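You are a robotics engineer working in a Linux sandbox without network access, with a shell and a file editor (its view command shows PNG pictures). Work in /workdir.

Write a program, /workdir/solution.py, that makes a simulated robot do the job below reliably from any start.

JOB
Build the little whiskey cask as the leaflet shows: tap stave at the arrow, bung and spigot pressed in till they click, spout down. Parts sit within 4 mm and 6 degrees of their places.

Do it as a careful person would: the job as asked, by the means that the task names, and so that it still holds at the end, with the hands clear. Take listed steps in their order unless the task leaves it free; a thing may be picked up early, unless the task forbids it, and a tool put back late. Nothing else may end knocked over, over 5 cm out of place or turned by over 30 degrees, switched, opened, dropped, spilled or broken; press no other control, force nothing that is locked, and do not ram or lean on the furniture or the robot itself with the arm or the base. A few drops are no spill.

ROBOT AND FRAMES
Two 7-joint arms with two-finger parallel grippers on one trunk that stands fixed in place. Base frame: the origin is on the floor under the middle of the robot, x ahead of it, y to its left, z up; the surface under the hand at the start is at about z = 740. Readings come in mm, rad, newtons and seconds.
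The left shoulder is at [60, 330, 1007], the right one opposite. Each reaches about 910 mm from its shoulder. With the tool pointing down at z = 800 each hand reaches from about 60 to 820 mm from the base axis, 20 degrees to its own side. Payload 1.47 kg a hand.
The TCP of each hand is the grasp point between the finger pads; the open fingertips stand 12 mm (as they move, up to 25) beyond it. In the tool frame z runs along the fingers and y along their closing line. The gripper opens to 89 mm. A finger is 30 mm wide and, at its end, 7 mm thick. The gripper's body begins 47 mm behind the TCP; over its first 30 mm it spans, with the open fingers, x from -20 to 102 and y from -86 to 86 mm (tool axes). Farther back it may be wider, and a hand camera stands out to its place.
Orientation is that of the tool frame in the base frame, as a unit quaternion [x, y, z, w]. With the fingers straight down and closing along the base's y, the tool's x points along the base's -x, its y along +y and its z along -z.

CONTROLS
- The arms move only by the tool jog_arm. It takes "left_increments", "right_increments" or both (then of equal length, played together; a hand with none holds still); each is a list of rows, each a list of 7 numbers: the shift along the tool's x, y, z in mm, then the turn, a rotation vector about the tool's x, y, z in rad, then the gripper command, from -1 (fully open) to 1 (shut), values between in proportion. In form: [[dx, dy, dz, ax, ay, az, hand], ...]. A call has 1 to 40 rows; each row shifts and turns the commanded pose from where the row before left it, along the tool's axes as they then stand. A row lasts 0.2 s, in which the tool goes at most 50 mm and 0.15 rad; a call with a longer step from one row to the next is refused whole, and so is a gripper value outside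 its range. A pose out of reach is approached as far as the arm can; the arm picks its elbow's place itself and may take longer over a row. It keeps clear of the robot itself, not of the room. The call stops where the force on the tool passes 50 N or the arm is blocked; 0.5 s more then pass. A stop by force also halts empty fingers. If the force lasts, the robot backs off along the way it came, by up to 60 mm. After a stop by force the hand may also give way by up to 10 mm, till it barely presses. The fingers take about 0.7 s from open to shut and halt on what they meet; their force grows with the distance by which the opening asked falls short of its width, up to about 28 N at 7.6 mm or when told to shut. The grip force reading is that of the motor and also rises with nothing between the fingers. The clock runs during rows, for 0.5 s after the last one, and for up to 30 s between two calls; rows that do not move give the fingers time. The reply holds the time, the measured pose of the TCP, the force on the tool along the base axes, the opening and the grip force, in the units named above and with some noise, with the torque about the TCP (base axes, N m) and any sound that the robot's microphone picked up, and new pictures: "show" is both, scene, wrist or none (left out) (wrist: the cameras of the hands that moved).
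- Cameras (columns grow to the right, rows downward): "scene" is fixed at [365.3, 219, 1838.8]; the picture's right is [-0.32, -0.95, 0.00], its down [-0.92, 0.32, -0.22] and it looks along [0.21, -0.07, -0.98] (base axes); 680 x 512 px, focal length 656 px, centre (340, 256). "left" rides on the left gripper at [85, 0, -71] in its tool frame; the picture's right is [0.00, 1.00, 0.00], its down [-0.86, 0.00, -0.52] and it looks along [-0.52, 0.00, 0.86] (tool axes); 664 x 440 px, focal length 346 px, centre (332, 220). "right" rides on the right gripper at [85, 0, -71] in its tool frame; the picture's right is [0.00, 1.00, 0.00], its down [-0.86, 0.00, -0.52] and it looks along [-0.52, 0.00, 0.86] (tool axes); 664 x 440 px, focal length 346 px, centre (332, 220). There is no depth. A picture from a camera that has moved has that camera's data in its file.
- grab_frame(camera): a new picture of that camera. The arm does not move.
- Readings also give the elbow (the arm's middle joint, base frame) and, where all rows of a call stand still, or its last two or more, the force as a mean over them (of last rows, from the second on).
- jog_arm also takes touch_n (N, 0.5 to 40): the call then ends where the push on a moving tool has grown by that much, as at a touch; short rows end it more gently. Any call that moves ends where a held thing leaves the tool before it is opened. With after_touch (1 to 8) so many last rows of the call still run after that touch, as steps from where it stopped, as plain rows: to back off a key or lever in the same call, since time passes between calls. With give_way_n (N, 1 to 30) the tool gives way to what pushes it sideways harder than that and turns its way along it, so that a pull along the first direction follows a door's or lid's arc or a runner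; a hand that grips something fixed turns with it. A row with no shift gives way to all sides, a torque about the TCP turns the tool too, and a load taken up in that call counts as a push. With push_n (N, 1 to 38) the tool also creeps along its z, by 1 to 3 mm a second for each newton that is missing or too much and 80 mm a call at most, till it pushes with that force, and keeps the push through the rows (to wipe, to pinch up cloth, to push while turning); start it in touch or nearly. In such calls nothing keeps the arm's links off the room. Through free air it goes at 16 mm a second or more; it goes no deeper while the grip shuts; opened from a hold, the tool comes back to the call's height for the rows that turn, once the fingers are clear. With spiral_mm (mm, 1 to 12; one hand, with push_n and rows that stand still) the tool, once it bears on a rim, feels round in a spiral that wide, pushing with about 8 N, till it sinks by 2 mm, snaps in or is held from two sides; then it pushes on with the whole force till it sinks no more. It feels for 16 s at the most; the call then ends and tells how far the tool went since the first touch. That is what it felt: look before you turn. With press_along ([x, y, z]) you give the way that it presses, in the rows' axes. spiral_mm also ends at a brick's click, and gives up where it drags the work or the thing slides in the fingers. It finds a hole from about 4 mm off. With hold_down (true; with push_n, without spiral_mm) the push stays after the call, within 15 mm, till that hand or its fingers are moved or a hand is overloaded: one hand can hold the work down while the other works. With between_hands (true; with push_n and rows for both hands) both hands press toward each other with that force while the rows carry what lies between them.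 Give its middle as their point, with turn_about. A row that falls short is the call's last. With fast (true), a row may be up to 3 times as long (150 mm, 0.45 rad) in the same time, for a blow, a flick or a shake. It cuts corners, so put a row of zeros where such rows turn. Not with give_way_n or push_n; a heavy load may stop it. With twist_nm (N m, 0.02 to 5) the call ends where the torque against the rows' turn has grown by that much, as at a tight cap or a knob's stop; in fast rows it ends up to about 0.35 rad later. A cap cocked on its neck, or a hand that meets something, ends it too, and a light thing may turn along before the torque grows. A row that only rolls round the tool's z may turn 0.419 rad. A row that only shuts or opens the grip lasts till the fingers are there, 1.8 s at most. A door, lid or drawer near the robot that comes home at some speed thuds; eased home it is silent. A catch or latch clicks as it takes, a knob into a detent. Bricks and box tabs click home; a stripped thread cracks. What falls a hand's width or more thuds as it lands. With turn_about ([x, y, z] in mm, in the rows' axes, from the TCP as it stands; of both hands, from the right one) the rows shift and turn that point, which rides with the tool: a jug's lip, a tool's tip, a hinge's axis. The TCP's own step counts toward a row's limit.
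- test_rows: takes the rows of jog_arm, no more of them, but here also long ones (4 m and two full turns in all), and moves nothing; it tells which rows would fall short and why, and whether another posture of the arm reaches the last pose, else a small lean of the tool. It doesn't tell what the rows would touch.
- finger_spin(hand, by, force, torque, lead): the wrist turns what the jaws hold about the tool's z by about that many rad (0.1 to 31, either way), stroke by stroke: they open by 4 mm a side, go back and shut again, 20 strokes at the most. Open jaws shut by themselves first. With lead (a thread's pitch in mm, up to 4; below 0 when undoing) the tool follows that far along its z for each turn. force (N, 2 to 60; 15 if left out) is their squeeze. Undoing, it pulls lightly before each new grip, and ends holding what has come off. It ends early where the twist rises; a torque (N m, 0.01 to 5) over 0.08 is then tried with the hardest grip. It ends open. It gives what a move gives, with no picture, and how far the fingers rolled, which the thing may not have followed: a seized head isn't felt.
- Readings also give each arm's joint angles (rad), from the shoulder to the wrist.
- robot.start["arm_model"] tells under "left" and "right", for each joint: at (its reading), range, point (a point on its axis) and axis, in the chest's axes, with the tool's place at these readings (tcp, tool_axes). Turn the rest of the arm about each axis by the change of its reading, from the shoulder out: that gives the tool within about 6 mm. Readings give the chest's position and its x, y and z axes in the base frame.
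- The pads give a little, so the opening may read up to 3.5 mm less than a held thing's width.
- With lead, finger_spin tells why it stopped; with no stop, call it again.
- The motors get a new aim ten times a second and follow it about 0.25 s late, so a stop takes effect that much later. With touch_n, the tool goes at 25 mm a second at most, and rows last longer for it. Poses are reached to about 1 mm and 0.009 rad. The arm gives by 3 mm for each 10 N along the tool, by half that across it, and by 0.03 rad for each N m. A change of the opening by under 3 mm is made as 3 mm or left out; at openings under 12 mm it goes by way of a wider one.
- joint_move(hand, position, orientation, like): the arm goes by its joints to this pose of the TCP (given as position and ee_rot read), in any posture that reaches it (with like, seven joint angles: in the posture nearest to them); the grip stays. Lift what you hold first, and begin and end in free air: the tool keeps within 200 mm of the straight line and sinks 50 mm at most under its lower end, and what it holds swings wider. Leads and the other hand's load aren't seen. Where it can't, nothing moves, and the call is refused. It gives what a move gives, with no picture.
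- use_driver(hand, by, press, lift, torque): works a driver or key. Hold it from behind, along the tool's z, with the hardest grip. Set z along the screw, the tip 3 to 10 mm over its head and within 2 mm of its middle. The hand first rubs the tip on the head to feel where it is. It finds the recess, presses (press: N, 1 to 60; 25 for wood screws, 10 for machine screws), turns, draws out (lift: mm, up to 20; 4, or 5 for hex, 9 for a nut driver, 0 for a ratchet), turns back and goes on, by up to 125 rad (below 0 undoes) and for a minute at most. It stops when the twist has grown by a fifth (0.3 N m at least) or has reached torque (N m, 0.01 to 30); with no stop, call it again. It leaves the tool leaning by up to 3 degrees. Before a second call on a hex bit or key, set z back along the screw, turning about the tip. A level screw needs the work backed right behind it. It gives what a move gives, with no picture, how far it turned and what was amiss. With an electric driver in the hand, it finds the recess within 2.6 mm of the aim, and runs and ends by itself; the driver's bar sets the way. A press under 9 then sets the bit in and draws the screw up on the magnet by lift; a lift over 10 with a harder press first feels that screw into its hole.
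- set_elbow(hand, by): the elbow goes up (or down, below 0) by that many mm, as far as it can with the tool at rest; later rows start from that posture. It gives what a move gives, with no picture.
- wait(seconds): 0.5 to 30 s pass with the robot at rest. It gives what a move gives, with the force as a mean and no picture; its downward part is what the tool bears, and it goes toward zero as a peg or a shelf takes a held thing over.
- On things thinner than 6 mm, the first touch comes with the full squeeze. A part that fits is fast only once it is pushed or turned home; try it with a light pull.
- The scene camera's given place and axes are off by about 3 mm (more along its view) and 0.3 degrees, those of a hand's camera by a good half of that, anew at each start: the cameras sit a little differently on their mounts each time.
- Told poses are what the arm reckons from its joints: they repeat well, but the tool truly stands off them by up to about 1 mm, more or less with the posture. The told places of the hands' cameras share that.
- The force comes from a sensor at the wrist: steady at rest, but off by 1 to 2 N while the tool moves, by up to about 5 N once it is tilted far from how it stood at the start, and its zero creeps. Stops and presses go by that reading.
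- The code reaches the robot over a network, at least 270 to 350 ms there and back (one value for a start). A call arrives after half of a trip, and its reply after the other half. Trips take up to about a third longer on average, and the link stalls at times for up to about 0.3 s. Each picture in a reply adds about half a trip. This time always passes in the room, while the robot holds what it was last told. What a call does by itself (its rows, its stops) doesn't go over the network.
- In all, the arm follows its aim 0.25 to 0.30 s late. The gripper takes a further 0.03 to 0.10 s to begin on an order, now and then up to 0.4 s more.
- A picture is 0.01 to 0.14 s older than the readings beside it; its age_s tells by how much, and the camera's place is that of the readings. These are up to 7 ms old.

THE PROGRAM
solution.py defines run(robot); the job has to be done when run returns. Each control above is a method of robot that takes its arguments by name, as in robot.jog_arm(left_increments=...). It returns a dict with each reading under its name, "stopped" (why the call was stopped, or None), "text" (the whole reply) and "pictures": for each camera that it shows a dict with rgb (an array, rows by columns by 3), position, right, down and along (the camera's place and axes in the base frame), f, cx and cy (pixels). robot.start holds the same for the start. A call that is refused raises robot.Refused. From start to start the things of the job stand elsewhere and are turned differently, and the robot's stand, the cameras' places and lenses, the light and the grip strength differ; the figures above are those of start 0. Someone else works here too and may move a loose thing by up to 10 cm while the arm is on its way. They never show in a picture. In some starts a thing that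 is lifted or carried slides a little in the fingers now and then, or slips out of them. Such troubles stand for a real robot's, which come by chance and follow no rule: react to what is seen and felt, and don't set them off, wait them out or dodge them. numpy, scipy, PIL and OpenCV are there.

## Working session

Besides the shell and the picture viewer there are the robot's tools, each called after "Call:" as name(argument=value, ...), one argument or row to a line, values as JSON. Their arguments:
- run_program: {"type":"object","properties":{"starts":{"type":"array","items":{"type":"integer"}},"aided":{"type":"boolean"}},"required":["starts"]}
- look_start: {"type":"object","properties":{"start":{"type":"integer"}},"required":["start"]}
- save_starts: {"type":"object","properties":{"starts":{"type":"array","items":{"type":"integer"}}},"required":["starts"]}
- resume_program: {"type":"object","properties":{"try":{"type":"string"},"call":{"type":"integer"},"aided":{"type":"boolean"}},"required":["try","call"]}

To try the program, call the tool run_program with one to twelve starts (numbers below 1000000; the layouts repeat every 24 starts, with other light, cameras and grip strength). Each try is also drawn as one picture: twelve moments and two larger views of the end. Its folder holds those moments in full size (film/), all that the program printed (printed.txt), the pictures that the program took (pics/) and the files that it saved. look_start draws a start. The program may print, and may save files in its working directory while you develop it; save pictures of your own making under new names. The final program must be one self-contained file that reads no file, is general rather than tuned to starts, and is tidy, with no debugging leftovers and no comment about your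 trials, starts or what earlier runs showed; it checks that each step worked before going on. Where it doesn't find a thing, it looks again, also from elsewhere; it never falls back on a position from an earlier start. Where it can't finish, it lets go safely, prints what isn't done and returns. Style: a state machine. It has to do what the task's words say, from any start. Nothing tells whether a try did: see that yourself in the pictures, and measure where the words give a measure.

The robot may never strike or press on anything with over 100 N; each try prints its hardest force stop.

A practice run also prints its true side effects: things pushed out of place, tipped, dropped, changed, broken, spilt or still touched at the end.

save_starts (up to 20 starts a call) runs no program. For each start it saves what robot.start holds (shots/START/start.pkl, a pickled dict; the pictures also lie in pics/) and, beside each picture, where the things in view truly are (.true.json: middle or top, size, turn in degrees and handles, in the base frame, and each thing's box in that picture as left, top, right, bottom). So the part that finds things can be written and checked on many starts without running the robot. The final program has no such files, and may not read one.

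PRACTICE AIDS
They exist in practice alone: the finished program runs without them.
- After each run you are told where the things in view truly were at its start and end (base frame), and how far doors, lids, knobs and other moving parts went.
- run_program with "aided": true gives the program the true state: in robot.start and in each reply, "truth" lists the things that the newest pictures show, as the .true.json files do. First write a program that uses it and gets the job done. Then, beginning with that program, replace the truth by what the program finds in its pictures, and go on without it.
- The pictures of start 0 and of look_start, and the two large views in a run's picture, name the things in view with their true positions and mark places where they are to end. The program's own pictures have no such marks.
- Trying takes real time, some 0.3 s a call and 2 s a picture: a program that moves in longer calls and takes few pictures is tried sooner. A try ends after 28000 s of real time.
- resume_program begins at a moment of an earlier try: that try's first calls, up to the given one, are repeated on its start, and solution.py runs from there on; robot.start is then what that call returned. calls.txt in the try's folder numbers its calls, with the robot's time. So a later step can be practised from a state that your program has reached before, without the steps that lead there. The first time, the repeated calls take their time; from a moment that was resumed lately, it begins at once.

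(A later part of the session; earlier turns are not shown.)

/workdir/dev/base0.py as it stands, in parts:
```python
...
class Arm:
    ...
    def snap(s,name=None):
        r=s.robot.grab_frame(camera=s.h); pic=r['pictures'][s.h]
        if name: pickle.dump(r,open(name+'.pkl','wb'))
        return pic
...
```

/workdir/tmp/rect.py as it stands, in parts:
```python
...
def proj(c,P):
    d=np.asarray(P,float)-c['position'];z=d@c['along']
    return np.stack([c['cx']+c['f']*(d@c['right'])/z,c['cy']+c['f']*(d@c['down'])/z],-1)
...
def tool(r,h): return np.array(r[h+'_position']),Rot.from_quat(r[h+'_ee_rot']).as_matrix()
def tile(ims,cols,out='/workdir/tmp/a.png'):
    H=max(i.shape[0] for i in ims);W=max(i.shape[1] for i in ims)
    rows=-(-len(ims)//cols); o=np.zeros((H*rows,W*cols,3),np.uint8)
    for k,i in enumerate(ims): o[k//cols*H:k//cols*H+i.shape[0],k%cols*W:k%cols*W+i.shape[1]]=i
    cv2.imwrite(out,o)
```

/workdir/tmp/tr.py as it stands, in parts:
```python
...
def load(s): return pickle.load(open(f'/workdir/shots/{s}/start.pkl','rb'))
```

Call:
run_program(
  starts=[112,113,114,115,116,117,118,119,120,121,122,123],
  aided=true,
)

```text
start 112: the program ran to its end; ended at 42 s after 30 calls; force stops 0; side effects: none; picture: runs/009_start112/film.png
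truly, at the start (base frame, mm): cask stand middle [555.0, 66.0, 761.0], turned -93.0 degrees; tap stave middle [566.0, 357.0, 808.0], turned -90.0 degrees; oak stave middle [568.0, 285.0, 808.0], turned -90.0 degrees; oak stave middle [653.0, 133.0, 755.0], turned 29.0 degrees; oak stave middle [597.0, 480.0, 748.0], turned -116.0 degrees; oak stave middle [682.0, 310.0, 767.0], turned 93.0 degrees; oak stave middle [665.0, 268.0, 772.0], turned -148.0 degrees; oak stave middle [756.0, 407.0, 749.0], turned 27.0 degrees; oak stave middle [840.0, 318.0, 748.0], turned -48.0 degrees; iron hoop middle [453.0, -144.0, 746.0], turned -169.0 degrees; copper hoop middle [718.0, -94.0, 746.0], turned -84.0 degrees; brass hoop middle [602.0, -297.0, 746.0], turned -3.0 degrees; cask head middle [752.0, -230.0, 754.0], turned 179.0 degrees; bung middle [736.0, 22.0, 762.0], turned -114.0 degrees; brass spigot middle [758.0, 70.0, 773.0], turned -114.0 degrees; finial middle [570.0, -405.0, 759.0], turned -90.0 degrees
truly, at the end (base frame, mm): cask stand middle [555.0, 66.0, 761.0], turned -93.0 degrees; tap stave middle [566.0, 357.0, 808.0], turned -90.0 degrees; oak stave middle [568.0, 285.0, 808.0], turned -90.0 degrees; oak stave middle [653.0, 133.0, 755.0], turned 29.0 degrees; oak stave middle [597.0, 480.0, 748.0], turned -116.0 degrees; oak stave middle [682.0, 310.0, 767.0], turned 93.0 degrees; oak stave middle [665.0, 268.0, 772.0], turned -148.0 degrees; oak stave middle [756.0, 407.0, 749.0], turned 27.0 degrees; oak stave middle [840.0, 318.0, 748.0], turned -48.0 degrees; iron hoop middle [453.0, -144.0, 746.0], turned -169.0 degrees; copper hoop middle [718.0, -94.0, 746.0], turned -84.0 degrees; brass hoop middle [602.0, -297.0, 746.0], turned -3.0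 degrees; cask head middle [752.0, -230.0, 754.0], turned 179.0 degrees; bung middle [736.0, 22.0, 762.0], turned -114.0 degrees; brass spigot middle [758.0, 70.0, 773.0], turned -114.0 degrees; tap holder middle [747.0, 47.0, 753.0], turned -114.0 degrees

start 113: the program ran to its end; ended at 46 s after 30 calls; force stops 0; side effects: none; picture: runs/009_start113/film.png
truly, at the start (base frame, mm): cask stand middle [613.0, 52.0, 761.0], turned -87.0 degrees; tap stave middle [566.0, 357.0, 808.0], turned -90.0 degrees; oak stave middle [614.0, 301.0, 754.0], turned -4.0 degrees; oak stave middle [497.0, 252.0, 748.0], turned 170.0 degrees; oak stave middle [629.0, 508.0, 748.0], turned -23.0 degrees; oak stave middle [699.0, 235.0, 754.0], turned -167.0 degrees; oak stave middle [648.0, 213.0, 808.0], turned -90.0 degrees; oak stave middle [728.0, 357.0, 808.0], turned -90.0 degrees; oak stave middle [779.0, 353.0, 748.0], turned -17.0 degrees; iron hoop middle [569.0, -114.0, 746.0], turned -85.0 degrees; copper hoop middle [734.0, -112.0, 746.0], turned -90.0 degrees; brass hoop middle [606.0, -257.0, 746.0], turned -93.0 degrees; cask head middle [763.0, -285.0, 754.0], turned 50.0 degrees; bung middle [747.0, -12.0, 752.0], turned 38.0 degrees; brass spigot middle [763.0, 104.0, 773.0], turned -104.0 degrees; stave holder middle [650.0, 285.0, 750.0], turned -90.0 degrees
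truly, at the end (base frame, mm): cask stand middle [613.0, 52.0, 761.0], turned -87.0 degrees; tap stave middle [566.0, 357.0, 808.0], turned -90.0 degrees; oak stave middle [614.0, 301.0, 754.0], turned -4.0 degrees; oak stave middle [497.0, 252.0, 748.0], turned 170.0 degrees; oak stave middle [629.0, 508.0, 748.0], turned -23.0 degrees; oak stave middle [699.0, 235.0, 754.0], turned -167.0 degrees; oak stave middle [648.0, 213.0, 808.0], turned -90.0 degrees; oak stave middle [728.0, 357.0, 808.0], turned -90.0 degrees; oak stave middle [779.0, 353.0, 748.0], turned -17.0 degrees; iron hoop middle [569.0, -114.0, 746.0], turned -85.0 degrees; copper hoop middle [734.0, -112.0, 746.0], turned -90.0 degrees; brass hoop middle [606.0, -257.0, 746.0], turned -93.0 degrees; cask head middle [763.0, -285.0, 754.0], turned 50.0 degrees; bung middle [747.0, -12.0, 752.0], turned 38.0 degrees; brass spigot middle [763.0, 104.0, 773.0], turned -104.0 degrees; tap holder middle [755.0, 80.0, 753.0], turned -104.0 degrees

start 114: the program ran to its end; ended at 47 s after 30 calls; force stops 0; side effects: none; picture: runs/009_start114/film.png
truly, at the start (base frame, mm): cask stand middle [545.0, 122.0, 761.0], turned -99.0 degrees; tap stave middle [652.0, 424.0, 808.0], turned -89.0 degrees; oak stave middle [489.0, 368.0, 748.0], turned -59.0 degrees; oak stave middle [514.0, 284.0, 748.0], turned 25.0 degrees; oak stave middle [840.0, 531.0, 748.0], turned 155.0 degrees; oak stave middle [771.0, 352.0, 769.0], turned -97.0 degrees; oak stave middle [737.0, 282.0, 808.0], turned -89.0 degrees; oak stave middle [924.0, 451.0, 748.0], turned -97.0 degrees; oak stave middle [854.0, 431.0, 760.0], turned 154.0 degrees; iron hoop middle [649.0, -92.0,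 746.0], turned -83.0 degrees; copper hoop middle [790.0, -50.0, 746.0], turned -90.0 degrees; brass hoop middle [463.0, -106.0, 746.0], turned -19.0 degrees; cask head middle [759.0, -254.0, 754.0], turned -179.0 degrees; bung middle [677.0, 115.0, 752.0], turned -117.0 degrees; brass spigot middle [757.0, 161.0, 773.0], turned -87.0 degrees
truly, at the end (base frame, mm): cask stand middle [545.0, 122.0, 761.0], turned -99.0 degrees; tap stave middle [652.0, 424.0, 808.0], turned -89.0 degrees; oak stave middle [489.0, 368.0, 748.0], turned -59.0 degrees; oak stave middle [514.0, 284.0, 748.0], turned 25.0 degrees; oak stave middle [840.0, 531.0, 748.0], turned 155.0 degrees; oak stave middle [771.0, 352.0, 769.0], turned -97.0 degrees; oak stave middle [737.0, 282.0, 808.0], turned -89.0 degrees; oak stave middle [924.0, 451.0, 748.0], turned -97.0 degrees; oak stave middle [854.0, 431.0, 760.0], turned 154.0 degrees; iron hoop middle [649.0, -92.0, 746.0], turned -83.0 degrees; copper hoop middle [790.0, -50.0, 746.0], turned -90.0 degrees; brass hoop middle [463.0, -106.0, 746.0], turned -19.0 degrees; cask head middle [759.0, -254.0, 754.0], turned -179.0 degrees; bung middle [677.0, 115.0, 752.0], turned -117.0 degrees; brass spigot middle [757.0, 161.0, 773.0], turned -87.0 degrees; tap holder middle [757.0, 136.0, 753.0], turned -87.0 degrees

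start 115: the program ran to its end; ended at 45 s after 30 calls; force stops 0; side effects: none; picture: runs/009_start115/film.png
truly, at the start (base frame, mm): cask stand middle [592.0, 60.0, 761.0], turned -90.0 degrees; tap stave middle [566.0, 357.0, 808.0], turned -90.0 degrees; oak stave middle [567.0, 286.0, 808.0], turned -90.0 degrees; oak stave middle [607.0, 213.0, 756.0], turned -167.0 degrees; oak stave middle [728.0, 456.0, 748.0], turned 65.0 degrees; oak stave middle [643.0, 314.0, 769.0], turned -120.0 degrees; oak stave middle [705.0, 277.0, 761.0], turned 173.0 degrees; oak stave middle [801.0, 294.0, 774.0], turned 45.0 degrees; oak stave middle [829.0, 319.0, 748.0], turned -51.0 degrees; iron hoop middle [409.0, -56.0, 746.0], turned -150.0 degrees; copper hoop middle [687.0, -98.0, 746.0], turned 78.0 degrees; brass hoop middle [573.0, -263.0, 746.0], turned -10.0 degrees; cask head middle [737.0, -275.0, 754.0], turned -128.0 degrees; bung middle [734.0, 71.0, 762.0], turned -97.0 degrees; brass spigot middle [742.0, 124.0, 773.0], turned -97.0 degrees; stave holder middle [650.0, 285.0, 750.0], turned -90.0 degrees
truly, at the end (base frame, mm): cask stand middle [592.0, 60.0, 761.0], turned -90.0 degrees; tap stave middle [566.0, 357.0, 808.0], turned -90.0 degrees; oak stave middle [567.0, 286.0, 808.0], turned -90.0 degrees; oak stave middle [607.0, 213.0, 756.0], turned -167.0 degrees; oak stave middle [728.0, 456.0, 748.0], turned 65.0 degrees; oak stave middle [643.0, 314.0, 769.0], turned -120.0 degrees; oak stave middle [705.0, 277.0, 761.0], turned 173.0 degrees; oak stave middle [801.0, 294.0, 774.0], turned 45.0 degrees; oak stave middle [829.0, 319.0, 748.0], turned -51.0 degrees; iron hoop middle [409.0, -56.0,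 746.0], turned -150.0 degrees; copper hoop middle [687.0, -98.0, 746.0], turned 78.0 degrees; brass hoop middle [573.0, -263.0, 746.0], turned -10.0 degrees; cask head middle [737.0, -275.0, 754.0], turned -128.0 degrees; bung middle [734.0, 71.0, 762.0], turned -97.0 degrees; brass spigot middle [742.0, 124.0, 773.0], turned -97.0 degrees; tap holder middle [738.0, 99.0, 753.0], turned -97.0 degrees

start 116: the program ran to its end; ended at 44 s after 30 calls; force stops 0; side effects: none; picture: runs/009_start116/film.png
truly, at the start (base frame, mm): cask stand middle [565.0, 60.0, 761.0], turned -80.0 degrees; tap stave middle [452.0, 351.0, 808.0], turned -59.0 degrees; oak stave middle [491.0, 290.0, 808.0], turned -59.0 degrees; oak stave middle [643.0, 229.0, 748.0], turned 117.0 degrees; oak stave middle [413.0, 434.0, 748.0], turned 76.0 degrees; oak stave middle [534.0, 420.0, 764.0], turned 34.0 degrees; oak stave middle [591.0, 268.0, 808.0], turned -59.0 degrees; oak stave middle [880.0, 354.0, 748.0], turned 23.0 degrees; oak stave middle [844.0, 304.0, 748.0], turned 19.0 degrees; iron hoop middle [581.0, -107.0, 746.0], turned -86.0 degrees; copper hoop middle [733.0, -102.0, 746.0], turned -88.0 degrees; brass hoop middle [424.0, -234.0, 746.0], turned -152.0 degrees; cask head middle [765.0, -244.0, 754.0], turned -20.0 degrees; bung middle [704.0, 11.0, 752.0], turned 130.0 degrees; brass spigot middle [733.0, 127.0, 773.0], turned -90.0 degrees; finial middle [570.0, -405.0, 759.0], turned -90.0 degrees
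truly, at the end (base frame, mm): cask stand middle [565.0, 60.0, 761.0], turned -80.0 degrees; tap stave middle [452.0, 351.0, 808.0], turned -59.0 degrees; oak stave middle [491.0, 290.0, 808.0], turned -59.0 degrees; oak stave middle [643.0, 229.0, 748.0], turned 117.0 degrees; oak stave middle [413.0, 434.0, 748.0], turned 76.0 degrees; oak stave middle [534.0, 420.0, 764.0], turned 34.0 degrees; oak stave middle [591.0, 268.0, 808.0], turned -59.0 degrees; oak stave middle [880.0, 354.0, 748.0], turned 23.0 degrees; oak stave middle [844.0, 304.0, 748.0], turned 19.0 degrees; iron hoop middle [581.0, -107.0, 746.0], turned -86.0 degrees; copper hoop middle [733.0, -102.0, 746.0], turned -88.0 degrees; brass hoop middle [424.0, -234.0, 746.0], turned -152.0 degrees; cask head middle [765.0, -244.0, 754.0], turned -20.0 degrees; bung middle [704.0, 11.0, 752.0], turned 130.0 degrees; brass spigot middle [733.0, 127.0, 773.0], turned -90.0 degrees; tap holder middle [731.0, 102.0, 753.0], turned -90.0 degrees

start 117: the program ran to its end; ended at 45 s after 30 calls; force stops 0; side effects: none; picture: runs/009_start117/film.png
truly, at the start (base frame, mm): cask stand middle [588.0, 48.0, 761.0], turned -89.0 degrees; tap stave middle [566.0, 357.0, 808.0], turned -91.0 degrees; oak stave middle [427.0, 351.0, 748.0], turned 1.0 degrees; oak stave middle [400.0, 167.0, 748.0], turned -172.0 degrees; oak stave middle [530.0, 393.0, 752.0], turned -49.0 degrees; oak stave middle [648.0, 285.0, 808.0], turned -90.0 degrees; oak stave middle [691.0, 126.0, 748.0], turned 22.0 degrees; oak stave middle [728.0, 459.0, 748.0], turned 40.0 degrees; oak stave middle [695.0, 262.0, 754.0], turned -172.0 degrees; iron hoop middle [563.0, -132.0, 746.0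], turned 11.0 degrees; copper hoop middle [740.0, -100.0, 746.0], turned -90.0 degrees; brass hoop middle [451.0, -306.0, 746.0], turned 25.0 degrees; cask head middle [694.0, -278.0, 754.0], turned -7.0 degrees; bung middle [739.0, 3.0, 752.0], turned 153.0 degrees; brass spigot middle [761.0, 119.0, 773.0], turned -99.0 degrees; finial middle [570.0, -405.0, 759.0], turned -90.0 degrees
truly, at the end (base frame, mm): cask stand middle [588.0, 48.0, 761.0], turned -89.0 degrees; tap stave middle [566.0, 357.0, 808.0], turned -91.0 degrees; oak stave middle [427.0, 351.0, 748.0], turned 1.0 degrees; oak stave middle [400.0, 167.0, 748.0], turned -172.0 degrees; oak stave middle [530.0, 393.0, 752.0], turned -49.0 degrees; oak stave middle [648.0, 285.0, 808.0], turned -90.0 degrees; oak stave middle [691.0, 126.0, 748.0], turned 22.0 degrees; oak stave middle [728.0, 459.0, 748.0], turned 40.0 degrees; oak stave middle [695.0, 262.0, 754.0], turned -172.0 degrees; iron hoop middle [563.0, -132.0, 746.0], turned 11.0 degrees; copper hoop middle [740.0, -100.0, 746.0], turned -90.0 degrees; brass hoop middle [451.0, -306.0, 746.0], turned 25.0 degrees; cask head middle [694.0, -278.0, 754.0], turned -7.0 degrees; bung middle [739.0, 3.0, 752.0], turned 153.0 degrees; brass spigot middle [761.0, 119.0, 773.0], turned -99.0 degrees; tap holder middle [752.0, 95.0, 753.0], turned -94.0 degrees

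start 118: the program ran to its end; ended at 44 s after 30 calls; force stops 0; side effects: none; picture: runs/009_start118/film.png
truly, at the start (base frame, mm): cask stand middle [567.0, 50.0, 761.0], turned -91.0 degrees; tap stave middle [566.0, 357.0, 808.0], turned -90.0 degrees; oak stave middle [486.0, 247.0, 748.0], turned -26.0 degrees; oak stave middle [644.0, 207.0, 771.0], turned -78.0 degrees; oak stave middle [614.0, 406.0, 750.0], turned 0.0 degrees; oak stave middle [648.0, 285.0, 808.0], turned -90.0 degrees; oak stave middle [690.0, 168.0, 751.0], turned 171.0 degrees; oak stave middle [842.0, 407.0, 748.0], turned 57.0 degrees; oak stave middle [754.0, 240.0, 757.0], turned 75.0 degrees; iron hoop middle [577.0, -119.0, 746.0], turned -88.0 degrees; copper hoop middle [725.0, -103.0, 746.0], turned -87.0 degrees; brass hoop middle [486.0, -262.0, 746.0], turned -80.0 degrees; cask head middle [694.0, -277.0, 754.0], turned -18.0 degrees; bung middle [751.0, 10.0, 762.0], turned -79.0 degrees; brass spigot middle [742.0, 63.0, 773.0], turned -79.0 degrees; finial middle [570.0, -405.0, 759.0], turned -90.0 degrees
truly, at the end (base frame, mm): cask stand middle [567.0, 50.0, 761.0], turned -91.0 degrees; tap stave middle [566.0, 357.0, 808.0], turned -90.0 degrees; oak stave middle [486.0, 247.0, 748.0], turned -26.0 degrees; oak stave middle [644.0, 207.0, 771.0], turned -78.0 degrees; oak stave middle [614.0, 406.0, 750.0], turned 0.0 degrees; oak stave middle [648.0, 285.0, 808.0], turned -90.0 degrees; oak stave middle [690.0, 168.0, 751.0], turned 171.0 degrees; oak stave middle [842.0, 407.0, 748.0], turned 57.0 degrees; oak stave middle [754.0, 240.0, 757.0], turned 75.0 degrees; iron hoop middle [577.0, -119.0, 746.0], turned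 -88.0 degrees; copper hoop middle [725.0, -103.0, 746.0], turned -87.0 degrees; brass hoop middle [486.0, -262.0, 746.0], turned -80.0 degrees; cask head middle [694.0, -277.0, 754.0], turned -18.0 degrees; bung middle [751.0, 10.0, 762.0], turned -79.0 degrees; brass spigot middle [742.0, 63.0, 773.0], turned -79.0 degrees; tap holder middle [746.0, 38.0, 753.0], turned -79.0 degrees

start 119: the program ran to its end; ended at 47 s after 30 calls; force stops 0; side effects: none; picture: runs/009_start119/film.png
truly, at the start (base frame, mm): cask stand middle [574.0, 105.0, 761.0], turned 86.0 degrees; tap stave middle [566.0, 407.0, 808.0], turned -90.0 degrees; oak stave middle [473.0, 352.0, 802.0], turned 52.0 degrees; oak stave middle [525.0, 256.0, 748.0], turned -2.0 degrees; oak stave middle [679.0, 408.0, 767.0], turned 84.0 degrees; oak stave middle [648.0, 335.0, 808.0], turned -90.0 degrees; oak stave middle [648.0, 263.0, 808.0], turned -90.0 degrees; oak stave middle [769.0, 400.0, 750.0], turned 4.0 degrees; oak stave middle [808.0, 358.0, 753.0], turned 98.0 degrees; iron hoop middle [583.0, -69.0, 746.0], turned -82.0 degrees; copper hoop middle [740.0, -50.0, 746.0], turned -90.0 degrees; brass hoop middle [387.0, -135.0, 746.0], turned 163.0 degrees; cask head middle [771.0, -238.0, 754.0], turned 32.0 degrees; bung middle [716.0, 43.0, 752.0], turned 146.0 degrees; brass spigot middle [748.0, 180.0, 773.0], turned -106.0 degrees
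truly, at the end (base frame, mm): cask stand middle [574.0, 105.0, 761.0], turned 86.0 degrees; tap stave middle [566.0, 407.0, 808.0], turned -90.0 degrees; oak stave middle [473.0, 352.0, 802.0], turned 52.0 degrees; oak stave middle [525.0, 256.0, 748.0], turned -2.0 degrees; oak stave middle [679.0, 408.0, 767.0], turned 84.0 degrees; oak stave middle [648.0, 335.0, 808.0], turned -90.0 degrees; oak stave middle [641.0, 263.0, 808.0], turned -90.0 degrees; oak stave middle [769.0, 400.0, 750.0], turned 4.0 degrees; oak stave middle [808.0, 358.0, 753.0], turned 98.0 degrees; iron hoop middle [583.0, -69.0, 746.0], turned -82.0 degrees; copper hoop middle [740.0, -50.0, 746.0], turned -90.0 degrees; brass hoop middle [387.0, -135.0, 746.0], turned 163.0 degrees; cask head middle [771.0, -238.0, 754.0], turned 32.0 degrees; bung middle [716.0, 43.0, 752.0], turned 146.0 degrees; brass spigot middle [748.0, 180.0, 773.0], turned -106.0 degrees; tap holder middle [740.0, 156.0, 753.0], turned -106.0 degrees

start 120: the program ran to its end; ended at 40 s after 30 calls; force stops 0; side effects: none; picture: runs/009_start120/film.png
truly, at the start (base frame, mm): cask stand middle [510.0, 125.0, 761.0], turned -91.0 degrees; tap stave middle [543.0, 460.0, 808.0], turned -101.0 degrees; oak stave middle [531.0, 389.0, 808.0], turned -100.0 degrees; oak stave middle [509.0, 321.0, 808.0], turned -100.0 degrees; oak stave middle [688.0, 483.0, 749.0], turned -100.0 degrees; oak stave middle [593.0, 482.0, 754.0], turned 163.0 degrees; oak stave middle [541.0, 308.0, 799.0], turned -119.0 degrees; oak stave middle [900.0, 414.0, 748.0], turned -165.0 degrees; oak stave middle [809.0, 397.0, 748.0], turned 172.0 degrees; iron hoop middle [528.0, -62.0,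 746.0], turned 90.0 degrees; copper hoop middle [708.0, -58.0, 746.0], turned -86.0 degrees; brass hoop middle [516.0, -211.0, 746.0], turned 112.0 degrees; cask head middle [774.0, -217.0, 754.0], turned 81.0 degrees; bung middle [763.0, 63.0, 752.0], turned 91.0 degrees; brass spigot middle [677.0, 107.0, 773.0], turned -86.0 degrees; finial middle [570.0, -355.0, 759.0], turned -90.0 degrees
truly, at the end (base frame, mm): cask stand middle [510.0, 125.0, 761.0], turned -91.0 degrees; tap stave middle [543.0, 460.0, 808.0], turned -101.0 degrees; oak stave middle [531.0, 389.0, 808.0], turned -100.0 degrees; oak stave middle [509.0, 321.0, 808.0], turned -100.0 degrees; oak stave middle [688.0, 483.0, 749.0], turned -100.0 degrees; oak stave middle [593.0, 482.0, 754.0], turned 163.0 degrees; oak stave middle [541.0, 308.0, 799.0], turned -119.0 degrees; oak stave middle [900.0, 414.0, 748.0], turned -165.0 degrees; oak stave middle [809.0, 397.0, 748.0], turned 172.0 degrees; iron hoop middle [528.0, -62.0, 746.0], turned 90.0 degrees; copper hoop middle [708.0, -58.0, 746.0], turned -86.0 degrees; brass hoop middle [516.0, -211.0, 746.0], turned 112.0 degrees; cask head middle [774.0, -217.0, 754.0], turned 81.0 degrees; bung middle [763.0, 63.0, 752.0], turned 91.0 degrees; brass spigot middle [677.0, 107.0, 773.0], turned -86.0 degrees; tap holder middle [677.0, 82.0, 753.0], turned -86.0 degrees

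start 121: the program ran to its end; ended at 47 s after 30 calls; force stops 0; side effects: none; picture: runs/009_start121/film.png
truly, at the start (base frame, mm): cask stand middle [592.0, 60.0, 761.0], turned -90.0 degrees; tap stave middle [566.0, 357.0, 808.0], turned -90.0 degrees; oak stave middle [400.0, 252.0, 748.0], turned 122.0 degrees; oak stave middle [534.0, 193.0, 749.0], turned 0.0 degrees; oak stave middle [590.0, 432.0, 748.0], turned -151.0 degrees; oak stave middle [670.0, 298.0, 768.0], turned 82.0 degrees; oak stave middle [618.0, 220.0, 808.0], turned 33.0 degrees; oak stave middle [710.0, 451.0, 748.0], turned 106.0 degrees; oak stave middle [691.0, 382.0, 755.0], turned -172.0 degrees; iron hoop middle [414.0, -52.0, 746.0], turned -78.0 degrees; copper hoop middle [724.0, -100.0, 746.0], turned -84.0 degrees; brass hoop middle [423.0, -285.0, 746.0], turned -151.0 degrees; cask head middle [826.0, -271.0, 754.0], turned 114.0 degrees; bung middle [761.0, 13.0, 762.0], turned -84.0 degrees; brass spigot middle [757.0, 66.0, 773.0], turned -84.0 degrees; stave holder middle [650.0, 285.0, 750.0], turned -90.0 degrees
truly, at the end (base frame, mm): cask stand middle [592.0, 60.0, 761.0], turned -90.0 degrees; tap stave middle [566.0, 357.0, 808.0], turned -90.0 degrees; oak stave middle [400.0, 252.0, 748.0], turned 122.0 degrees; oak stave middle [534.0, 193.0, 749.0], turned 0.0 degrees; oak stave middle [590.0, 432.0, 748.0], turned -151.0 degrees; oak stave middle [670.0, 298.0, 768.0], turned 82.0 degrees; oak stave middle [618.0, 220.0, 808.0], turned 33.0 degrees; oak stave middle [710.0, 451.0, 748.0], turned 106.0 degrees; oak stave middle [691.0, 382.0, 755.0], turned -172.0 degrees; iron hoop middle [414.0, -52.0, 746.0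], turned -78.0 degrees; copper hoop middle [724.0, -100.0, 746.0], turned -84.0 degrees; brass hoop middle [423.0, -285.0, 746.0], turned -151.0 degrees; cask head middle [826.0, -271.0, 754.0], turned 114.0 degrees; bung middle [761.0, 13.0, 762.0], turned -84.0 degrees; brass spigot middle [757.0, 66.0, 773.0], turned -84.0 degrees; tap holder middle [758.0, 41.0, 753.0], turned -84.0 degrees

start 122: the program ran to its end; ended at 45 s after 30 calls; force stops 0; side effects: none; picture: runs/009_start122/film.png
truly, at the start (base frame, mm): cask stand middle [572.0, 73.0, 761.0], turned 97.0 degrees; tap stave middle [566.0, 357.0, 808.0], turned -90.0 degrees; oak stave middle [607.0, 320.0, 808.0], turned -117.0 degrees; oak stave middle [663.0, 241.0, 769.0], turned -90.0 degrees; oak stave middle [647.0, 455.0, 748.0], turned 69.0 degrees; oak stave middle [760.0, 280.0, 765.0], turned 73.0 degrees; oak stave middle [713.0, 201.0, 754.0], turned -46.0 degrees; oak stave middle [873.0, 311.0, 802.0], turned 46.0 degrees; oak stave middle [814.0, 321.0, 749.0], turned -31.0 degrees; iron hoop middle [551.0, -110.0, 746.0], turned -90.0 degrees; copper hoop middle [729.0, -107.0, 746.0], turned -99.0 degrees; brass hoop middle [487.0, -268.0, 746.0], turned 56.0 degrees; cask head middle [722.0, -269.0, 754.0], turned 122.0 degrees; bung middle [804.0, 13.0, 752.0], turned -164.0 degrees; brass spigot middle [726.0, 82.0, 773.0], turned -91.0 degrees; finial middle [570.0, -405.0, 759.0], turned -90.0 degrees
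truly, at the end (base frame, mm): cask stand middle [572.0, 73.0, 761.0], turned 97.0 degrees; tap stave middle [566.0, 357.0, 808.0], turned -90.0 degrees; oak stave middle [607.0, 320.0, 808.0], turned -117.0 degrees; oak stave middle [663.0, 241.0, 769.0], turned -90.0 degrees; oak stave middle [647.0, 455.0, 748.0], turned 69.0 degrees; oak stave middle [760.0, 280.0, 765.0], turned 73.0 degrees; oak stave middle [713.0, 201.0, 754.0], turned -46.0 degrees; oak stave middle [873.0, 311.0, 802.0], turned 46.0 degrees; oak stave middle [814.0, 321.0, 749.0], turned -31.0 degrees; iron hoop middle [551.0, -110.0, 746.0], turned -90.0 degrees; copper hoop middle [729.0, -107.0, 746.0], turned -99.0 degrees; brass hoop middle [487.0, -268.0, 746.0], turned 56.0 degrees; cask head middle [722.0, -269.0, 754.0], turned 122.0 degrees; bung middle [804.0, 13.0, 752.0], turned -164.0 degrees; brass spigot middle [726.0, 82.0, 773.0], turned -91.0 degrees; tap holder middle [724.0, 57.0, 753.0], turned -91.0 degrees

start 123: the program ran to its end; ended at 45 s after 30 calls; force stops 0; side effects: none; picture: runs/009_start123/film.png
truly, at the start (base frame, mm): cask stand middle [611.0, 64.0, 761.0], turned -90.0 degrees; tap stave middle [566.0, 357.0, 808.0], turned -90.0 degrees; oak stave middle [568.0, 285.0, 808.0], turned -90.0 degrees; oak stave middle [376.0, 179.0, 748.0], turned -1.0 degrees; oak stave middle [623.0, 440.0, 748.0], turned 122.0 degrees; oak stave middle [786.0, 401.0, 750.0], turned 84.0 degrees; oak stave middle [631.0, 152.0, 773.0], turned 14.0 degrees; oak stave middle [823.0, 342.0, 802.0], turned 28.0 degrees; oak stave middle [767.0, 320.0, 750.0], turned -3.0 degrees; iron hoop middle [554.0, -119.0, 746.0], turned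 -88.0 degrees; copper hoop middle [740.0, -100.0, 746.0], turned -90.0 degrees; brass hoop middle [482.0, -282.0, 746.0], turned -54.0 degrees; cask head middle [739.0, -251.0, 754.0], turned 116.0 degrees; bung middle [768.0, -3.0, 752.0], turned -54.0 degrees; brass spigot middle [766.0, 113.0, 773.0], turned -102.0 degrees; finial middle [570.0, -405.0, 759.0], turned -90.0 degrees
truly, at the end (base frame, mm): cask stand middle [611.0, 64.0, 761.0], turned -90.0 degrees; tap stave middle [566.0, 357.0, 808.0], turned -90.0 degrees; oak stave middle [568.0, 285.0, 808.0], turned -90.0 degrees; oak stave middle [376.0, 179.0, 748.0], turned -1.0 degrees; oak stave middle [623.0, 440.0, 748.0], turned 122.0 degrees; oak stave middle [786.0, 401.0, 750.0], turned 84.0 degrees; oak stave middle [631.0, 152.0, 773.0], turned 14.0 degrees; oak stave middle [823.0, 342.0, 802.0], turned 28.0 degrees; oak stave middle [767.0, 320.0, 750.0], turned -3.0 degrees; iron hoop middle [554.0, -119.0, 746.0], turned -88.0 degrees; copper hoop middle [740.0, -100.0, 746.0], turned -90.0 degrees; brass hoop middle [482.0, -282.0, 746.0], turned -54.0 degrees; cask head middle [739.0, -251.0, 754.0], turned 116.0 degrees; bung middle [768.0, -3.0, 752.0], turned -54.0 degrees; brass spigot middle [766.0, 113.0, 773.0], turned -102.0 degrees; tap holder middle [759.0, 89.0, 753.0], turned -102.0 degrees
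```

```bash
cd /workdir; cat > tmp/data.py <<'E'
import glob,pickle,numpy as np,cv2
def folder(lay):
    for s in range(100,124):
        if s%24==lay: return glob.glob('/workdir/runs/00[89]_start%d'%s)[0]
def shot(lay,n): return pickle.load(open(folder(lay)+'/%s.pkl'%n,'rb'))
def pic(lay,n): return list(shot(lay,n)['pictures'].values())[0]
def truth(lay):
    T=[]
    for n in ['l0','l1','l2','l3','l4','l5','l6','stand0','small0','small1','r0','r1','r2','s']:
        r=shot(lay,n)
        for t in r.get('truth',[]):
            if not any(u['name']==t['name'] and np.linalg.norm(np.subtract(u['centre'],t['centre']))<10 for u in T): T.append(t)
    return T
def tile(ims,cols,out='/workdir/tmp/a.png',sc=1):
    ims=[cv2.resize(i,None,fx=sc,fy=sc,interpolation=cv2.INTER_AREA if sc<1 else cv2.INTER_CUBIC) if sc!=1 else i for i in ims]
    ims=[np.dstack([i]*3) if i.ndim==2 else i for i in ims]
    H=max(i.shape[0] for i in ims);W=max(i.shape[1] for i in ims)
    rows=-(-len(ims)//cols); o=np.zeros((H*rows,W*cols,3),np.uint8)
    for k,i in enumerate(ims): o[k//cols*H:k//cols*H+i.shape[0],k%cols*W:k%cols*W+i.shape[1]]=i
    cv2.imwrite(out,o)
E
cd tmp; python3 - <<'E'
from data import *
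print(shot(1,'l1').keys(), len(truth(1)))
ims=[]
for lay,n in((1,'l1'),(12,'l4'),(18,'l5'),(19,'l3')):
    c=pic(lay,n);im=c['rgb'];f=cv2.GaussianBlur(im.astype(np.float32),(0,0),1)+4
    a=np.log(f[...,0]/f[...,1]);b=np.log(f[...,1]/f[...,2])
    ims+=[im[...,::-1],np.clip((a-np.median(a))*700+100,0,255).astype(np.uint8),np.clip((b-np.median(b))*300+128,0,255).astype(np.uint8)]
tile(ims,3,sc=0.75)
E
```

```text
dict_keys(['stopped', 'text', 'taken', 'truth', 'pictures', 'readings']) 19
```

View /workdir/tmp/a.png

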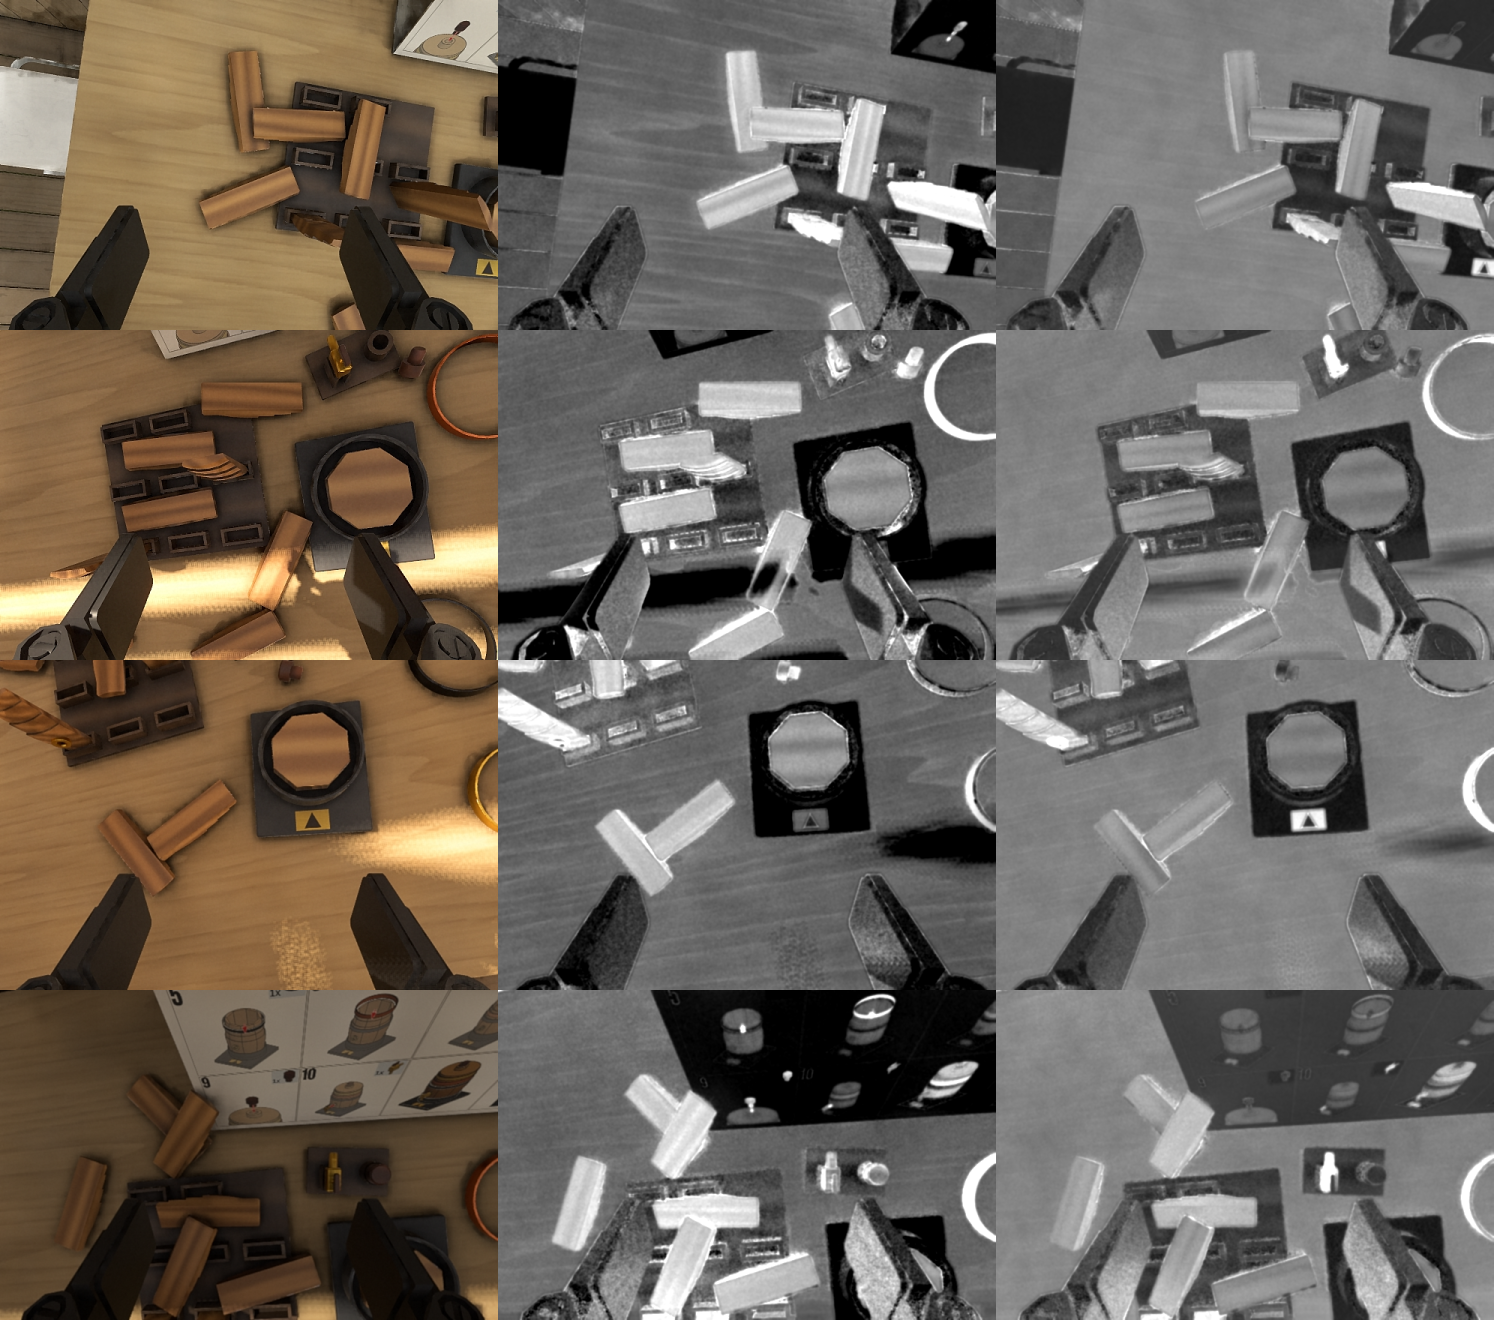

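```bash
cd /workdir/tmp; cat > sun.py <<'E'
from data import *
from rect import proj
# table and stave colours by brightness, using true lying staves
for lay in range(24):
    T=truth(lay);S=[];B=[]
    for n in ['l0','l1','l2','l3','l4','l5']:
        c=pic(lay,n);im=cv2.GaussianBlur(c['rgb'],(0,0),1)
        def samp(P):
            q=proj(c,P).round().astype(int);ok=(q[:,0]>5)&(q[:,0]<659)&(q[:,1]>5)&(q[:,1]<270);q=q[ok];return im[q[:,1],q[:,0]]
        for t in T:
            if t['name']=='oak stave' and abs(t['tilt']-90)<3:
                a=np.radians(t['yaw']);x=np.array([np.cos(a),np.sin(a),0]);z=np.array([-x[1],x[0],0]);r=np.random.rand(300,2)*2-1
                S.append(samp(np.array(t['centre'])+[0,0,7]+r[:,:1]*14*x+r[:,1:]*52*z))
        P=np.random.rand(6000,3)*[500,700,0]+[300,-50,740];C=np.array([t['centre'] for t in T])
        P=P[(np.linalg.norm(P[:,None,:2]-C[None,:,:2],axis=2).min(1)>110)];B.append(samp(P))
    S=np.concatenate(S).astype(float);B=np.concatenate(B).astype(float)
    out='%2d'%lay
    for lo,hi in((30,60),(60,100),(100,150),(150,190),(190,215),(215,235),(235,256)):
        f=lambda X:(lambda Y:'%3d,%3d'%(np.median(np.log((Y[:,0]+4)/(Y[:,1]+4)))*100,np.median(np.log((Y[:,1]+4)/(Y[:,2]+4)))*100) if len(Y)>40 else '       ')(X[(X[:,1]>=lo)&(X[:,1]<hi)])
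        out+=' |'+f(B)+'/'+f(S)
    print(out)
E
python3 sun.py
```

```text
 0 | 16, 19/ 34, 47 | 18, 36/ 32, 48 | 17, 36/ 29, 42 | 17, 41/        |       /        |       /        |       /       
 1 |       / 37, 53 | 16, 15/ 34, 46 | 18, 37/ 30, 45 |       /        |       /        |       /        |       /       
 2 |       / 42, 49 | 26, 41/ 40, 51 | 26, 41/        |       /        |       /        |       /        |       /       
 3 |       / 38, 47 |       / 36, 42 | 18, 32/ 32, 42 | 17, 30/        |       /        |       /        |       /       
 4 | 20, 39/ 32, 46 | 18, 37/ 31, 44 | 20, 43/ 31, 53 | 18, 43/ 25, 38 | 18, 42/ 20, 28 |       /        |       /       
 5 |       /        | 27, 41/ 39, 46 | 25, 41/ 38, 47 |       /        |       /        |       /        |       /       
 6 |       / 42, 61 | 23, 38/ 36, 45 | 22, 37/ 35, 47 |       /        |       /        |       /        |       /       
 7 |       /        |       / 37, 44 | 23, 37/ 35, 45 |       /        |       /        |       /        |       /       
 8 | 23, 34/ 45, 69 | 24, 41/ 39, 52 | 24, 45/ 36, 52 |  8, 13/        |       /        |       /        |       /       
 9 |       /        |       / 36, 48 | 21, 38/ 34, 49 |       /        |       /        |       /        |       /       
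10 |       / 38, 51 | 20, 31/ 33, 37 | 19, 31/ 31, 37 |       /        |       /        |       /        |       /       
11 |       / 40, 62 | 22, 41/ 36, 50 | 21, 41/ 34, 49 |       /        |       /        |       /        |       /       
12 |       / 44, 55 | 27, 39/ 40, 45 | 27, 38/ 35, 42 | 25, 43/ 32, 40 | 19, 40/ 22, 35 | 14, 37/        |       /       
13 | 17, 27/        | 17, 30/ 33, 47 | 20, 38/ 32, 44 |  4,  8/        |       /        |       /        |       /       
14 |       / 43, 69 | 21, 41/ 34, 49 | 21, 41/ 33, 50 |       /        |       /        |       /        |       /       
15 |       / 40, 58 | 21, 36/ 33, 41 | 20, 36/ 32, 42 |       /        |       /        |       /        |       /       
16 |       / 39, 51 | 22, 37/ 37, 47 | 22, 40/ 31, 40 | 21, 40/        |       /        |       /        |       /       
17 |       / 48, 70 |       / 40, 50 | 23, 42/ 37, 49 | 23, 42/        |       /        |       /        |       /       
18 |       / 47, 54 | 31, 45/ 44, 53 | 30, 44/        |       /        |       /        |       /        |       /       
19 |       / 39, 50 | 24, 37/ 37, 49 | 23, 43/        | 22, 42/        |       /        |       /        |       /       
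20 |       / 37, 53 | 25, 43/ 37, 54 | 22, 42/ 34, 48 |       /  9, 17 |       /        |       /        |       /       
21 | 26, 26/ 51, 74 | 28, 43/ 43, 55 | 29, 44/ 41, 53 |       /        |       /        |       /        |       /       
22 |       / 39, 48 | 24, 35/ 37, 47 | 23, 40/ 35, 50 | 21, 40/        | 21, 39/        |       /        |       /       
23 |       /        |       / 33, 39 | 18, 41/ 30, 43 | 17, 41/        |       /        |       /        |       /       
```

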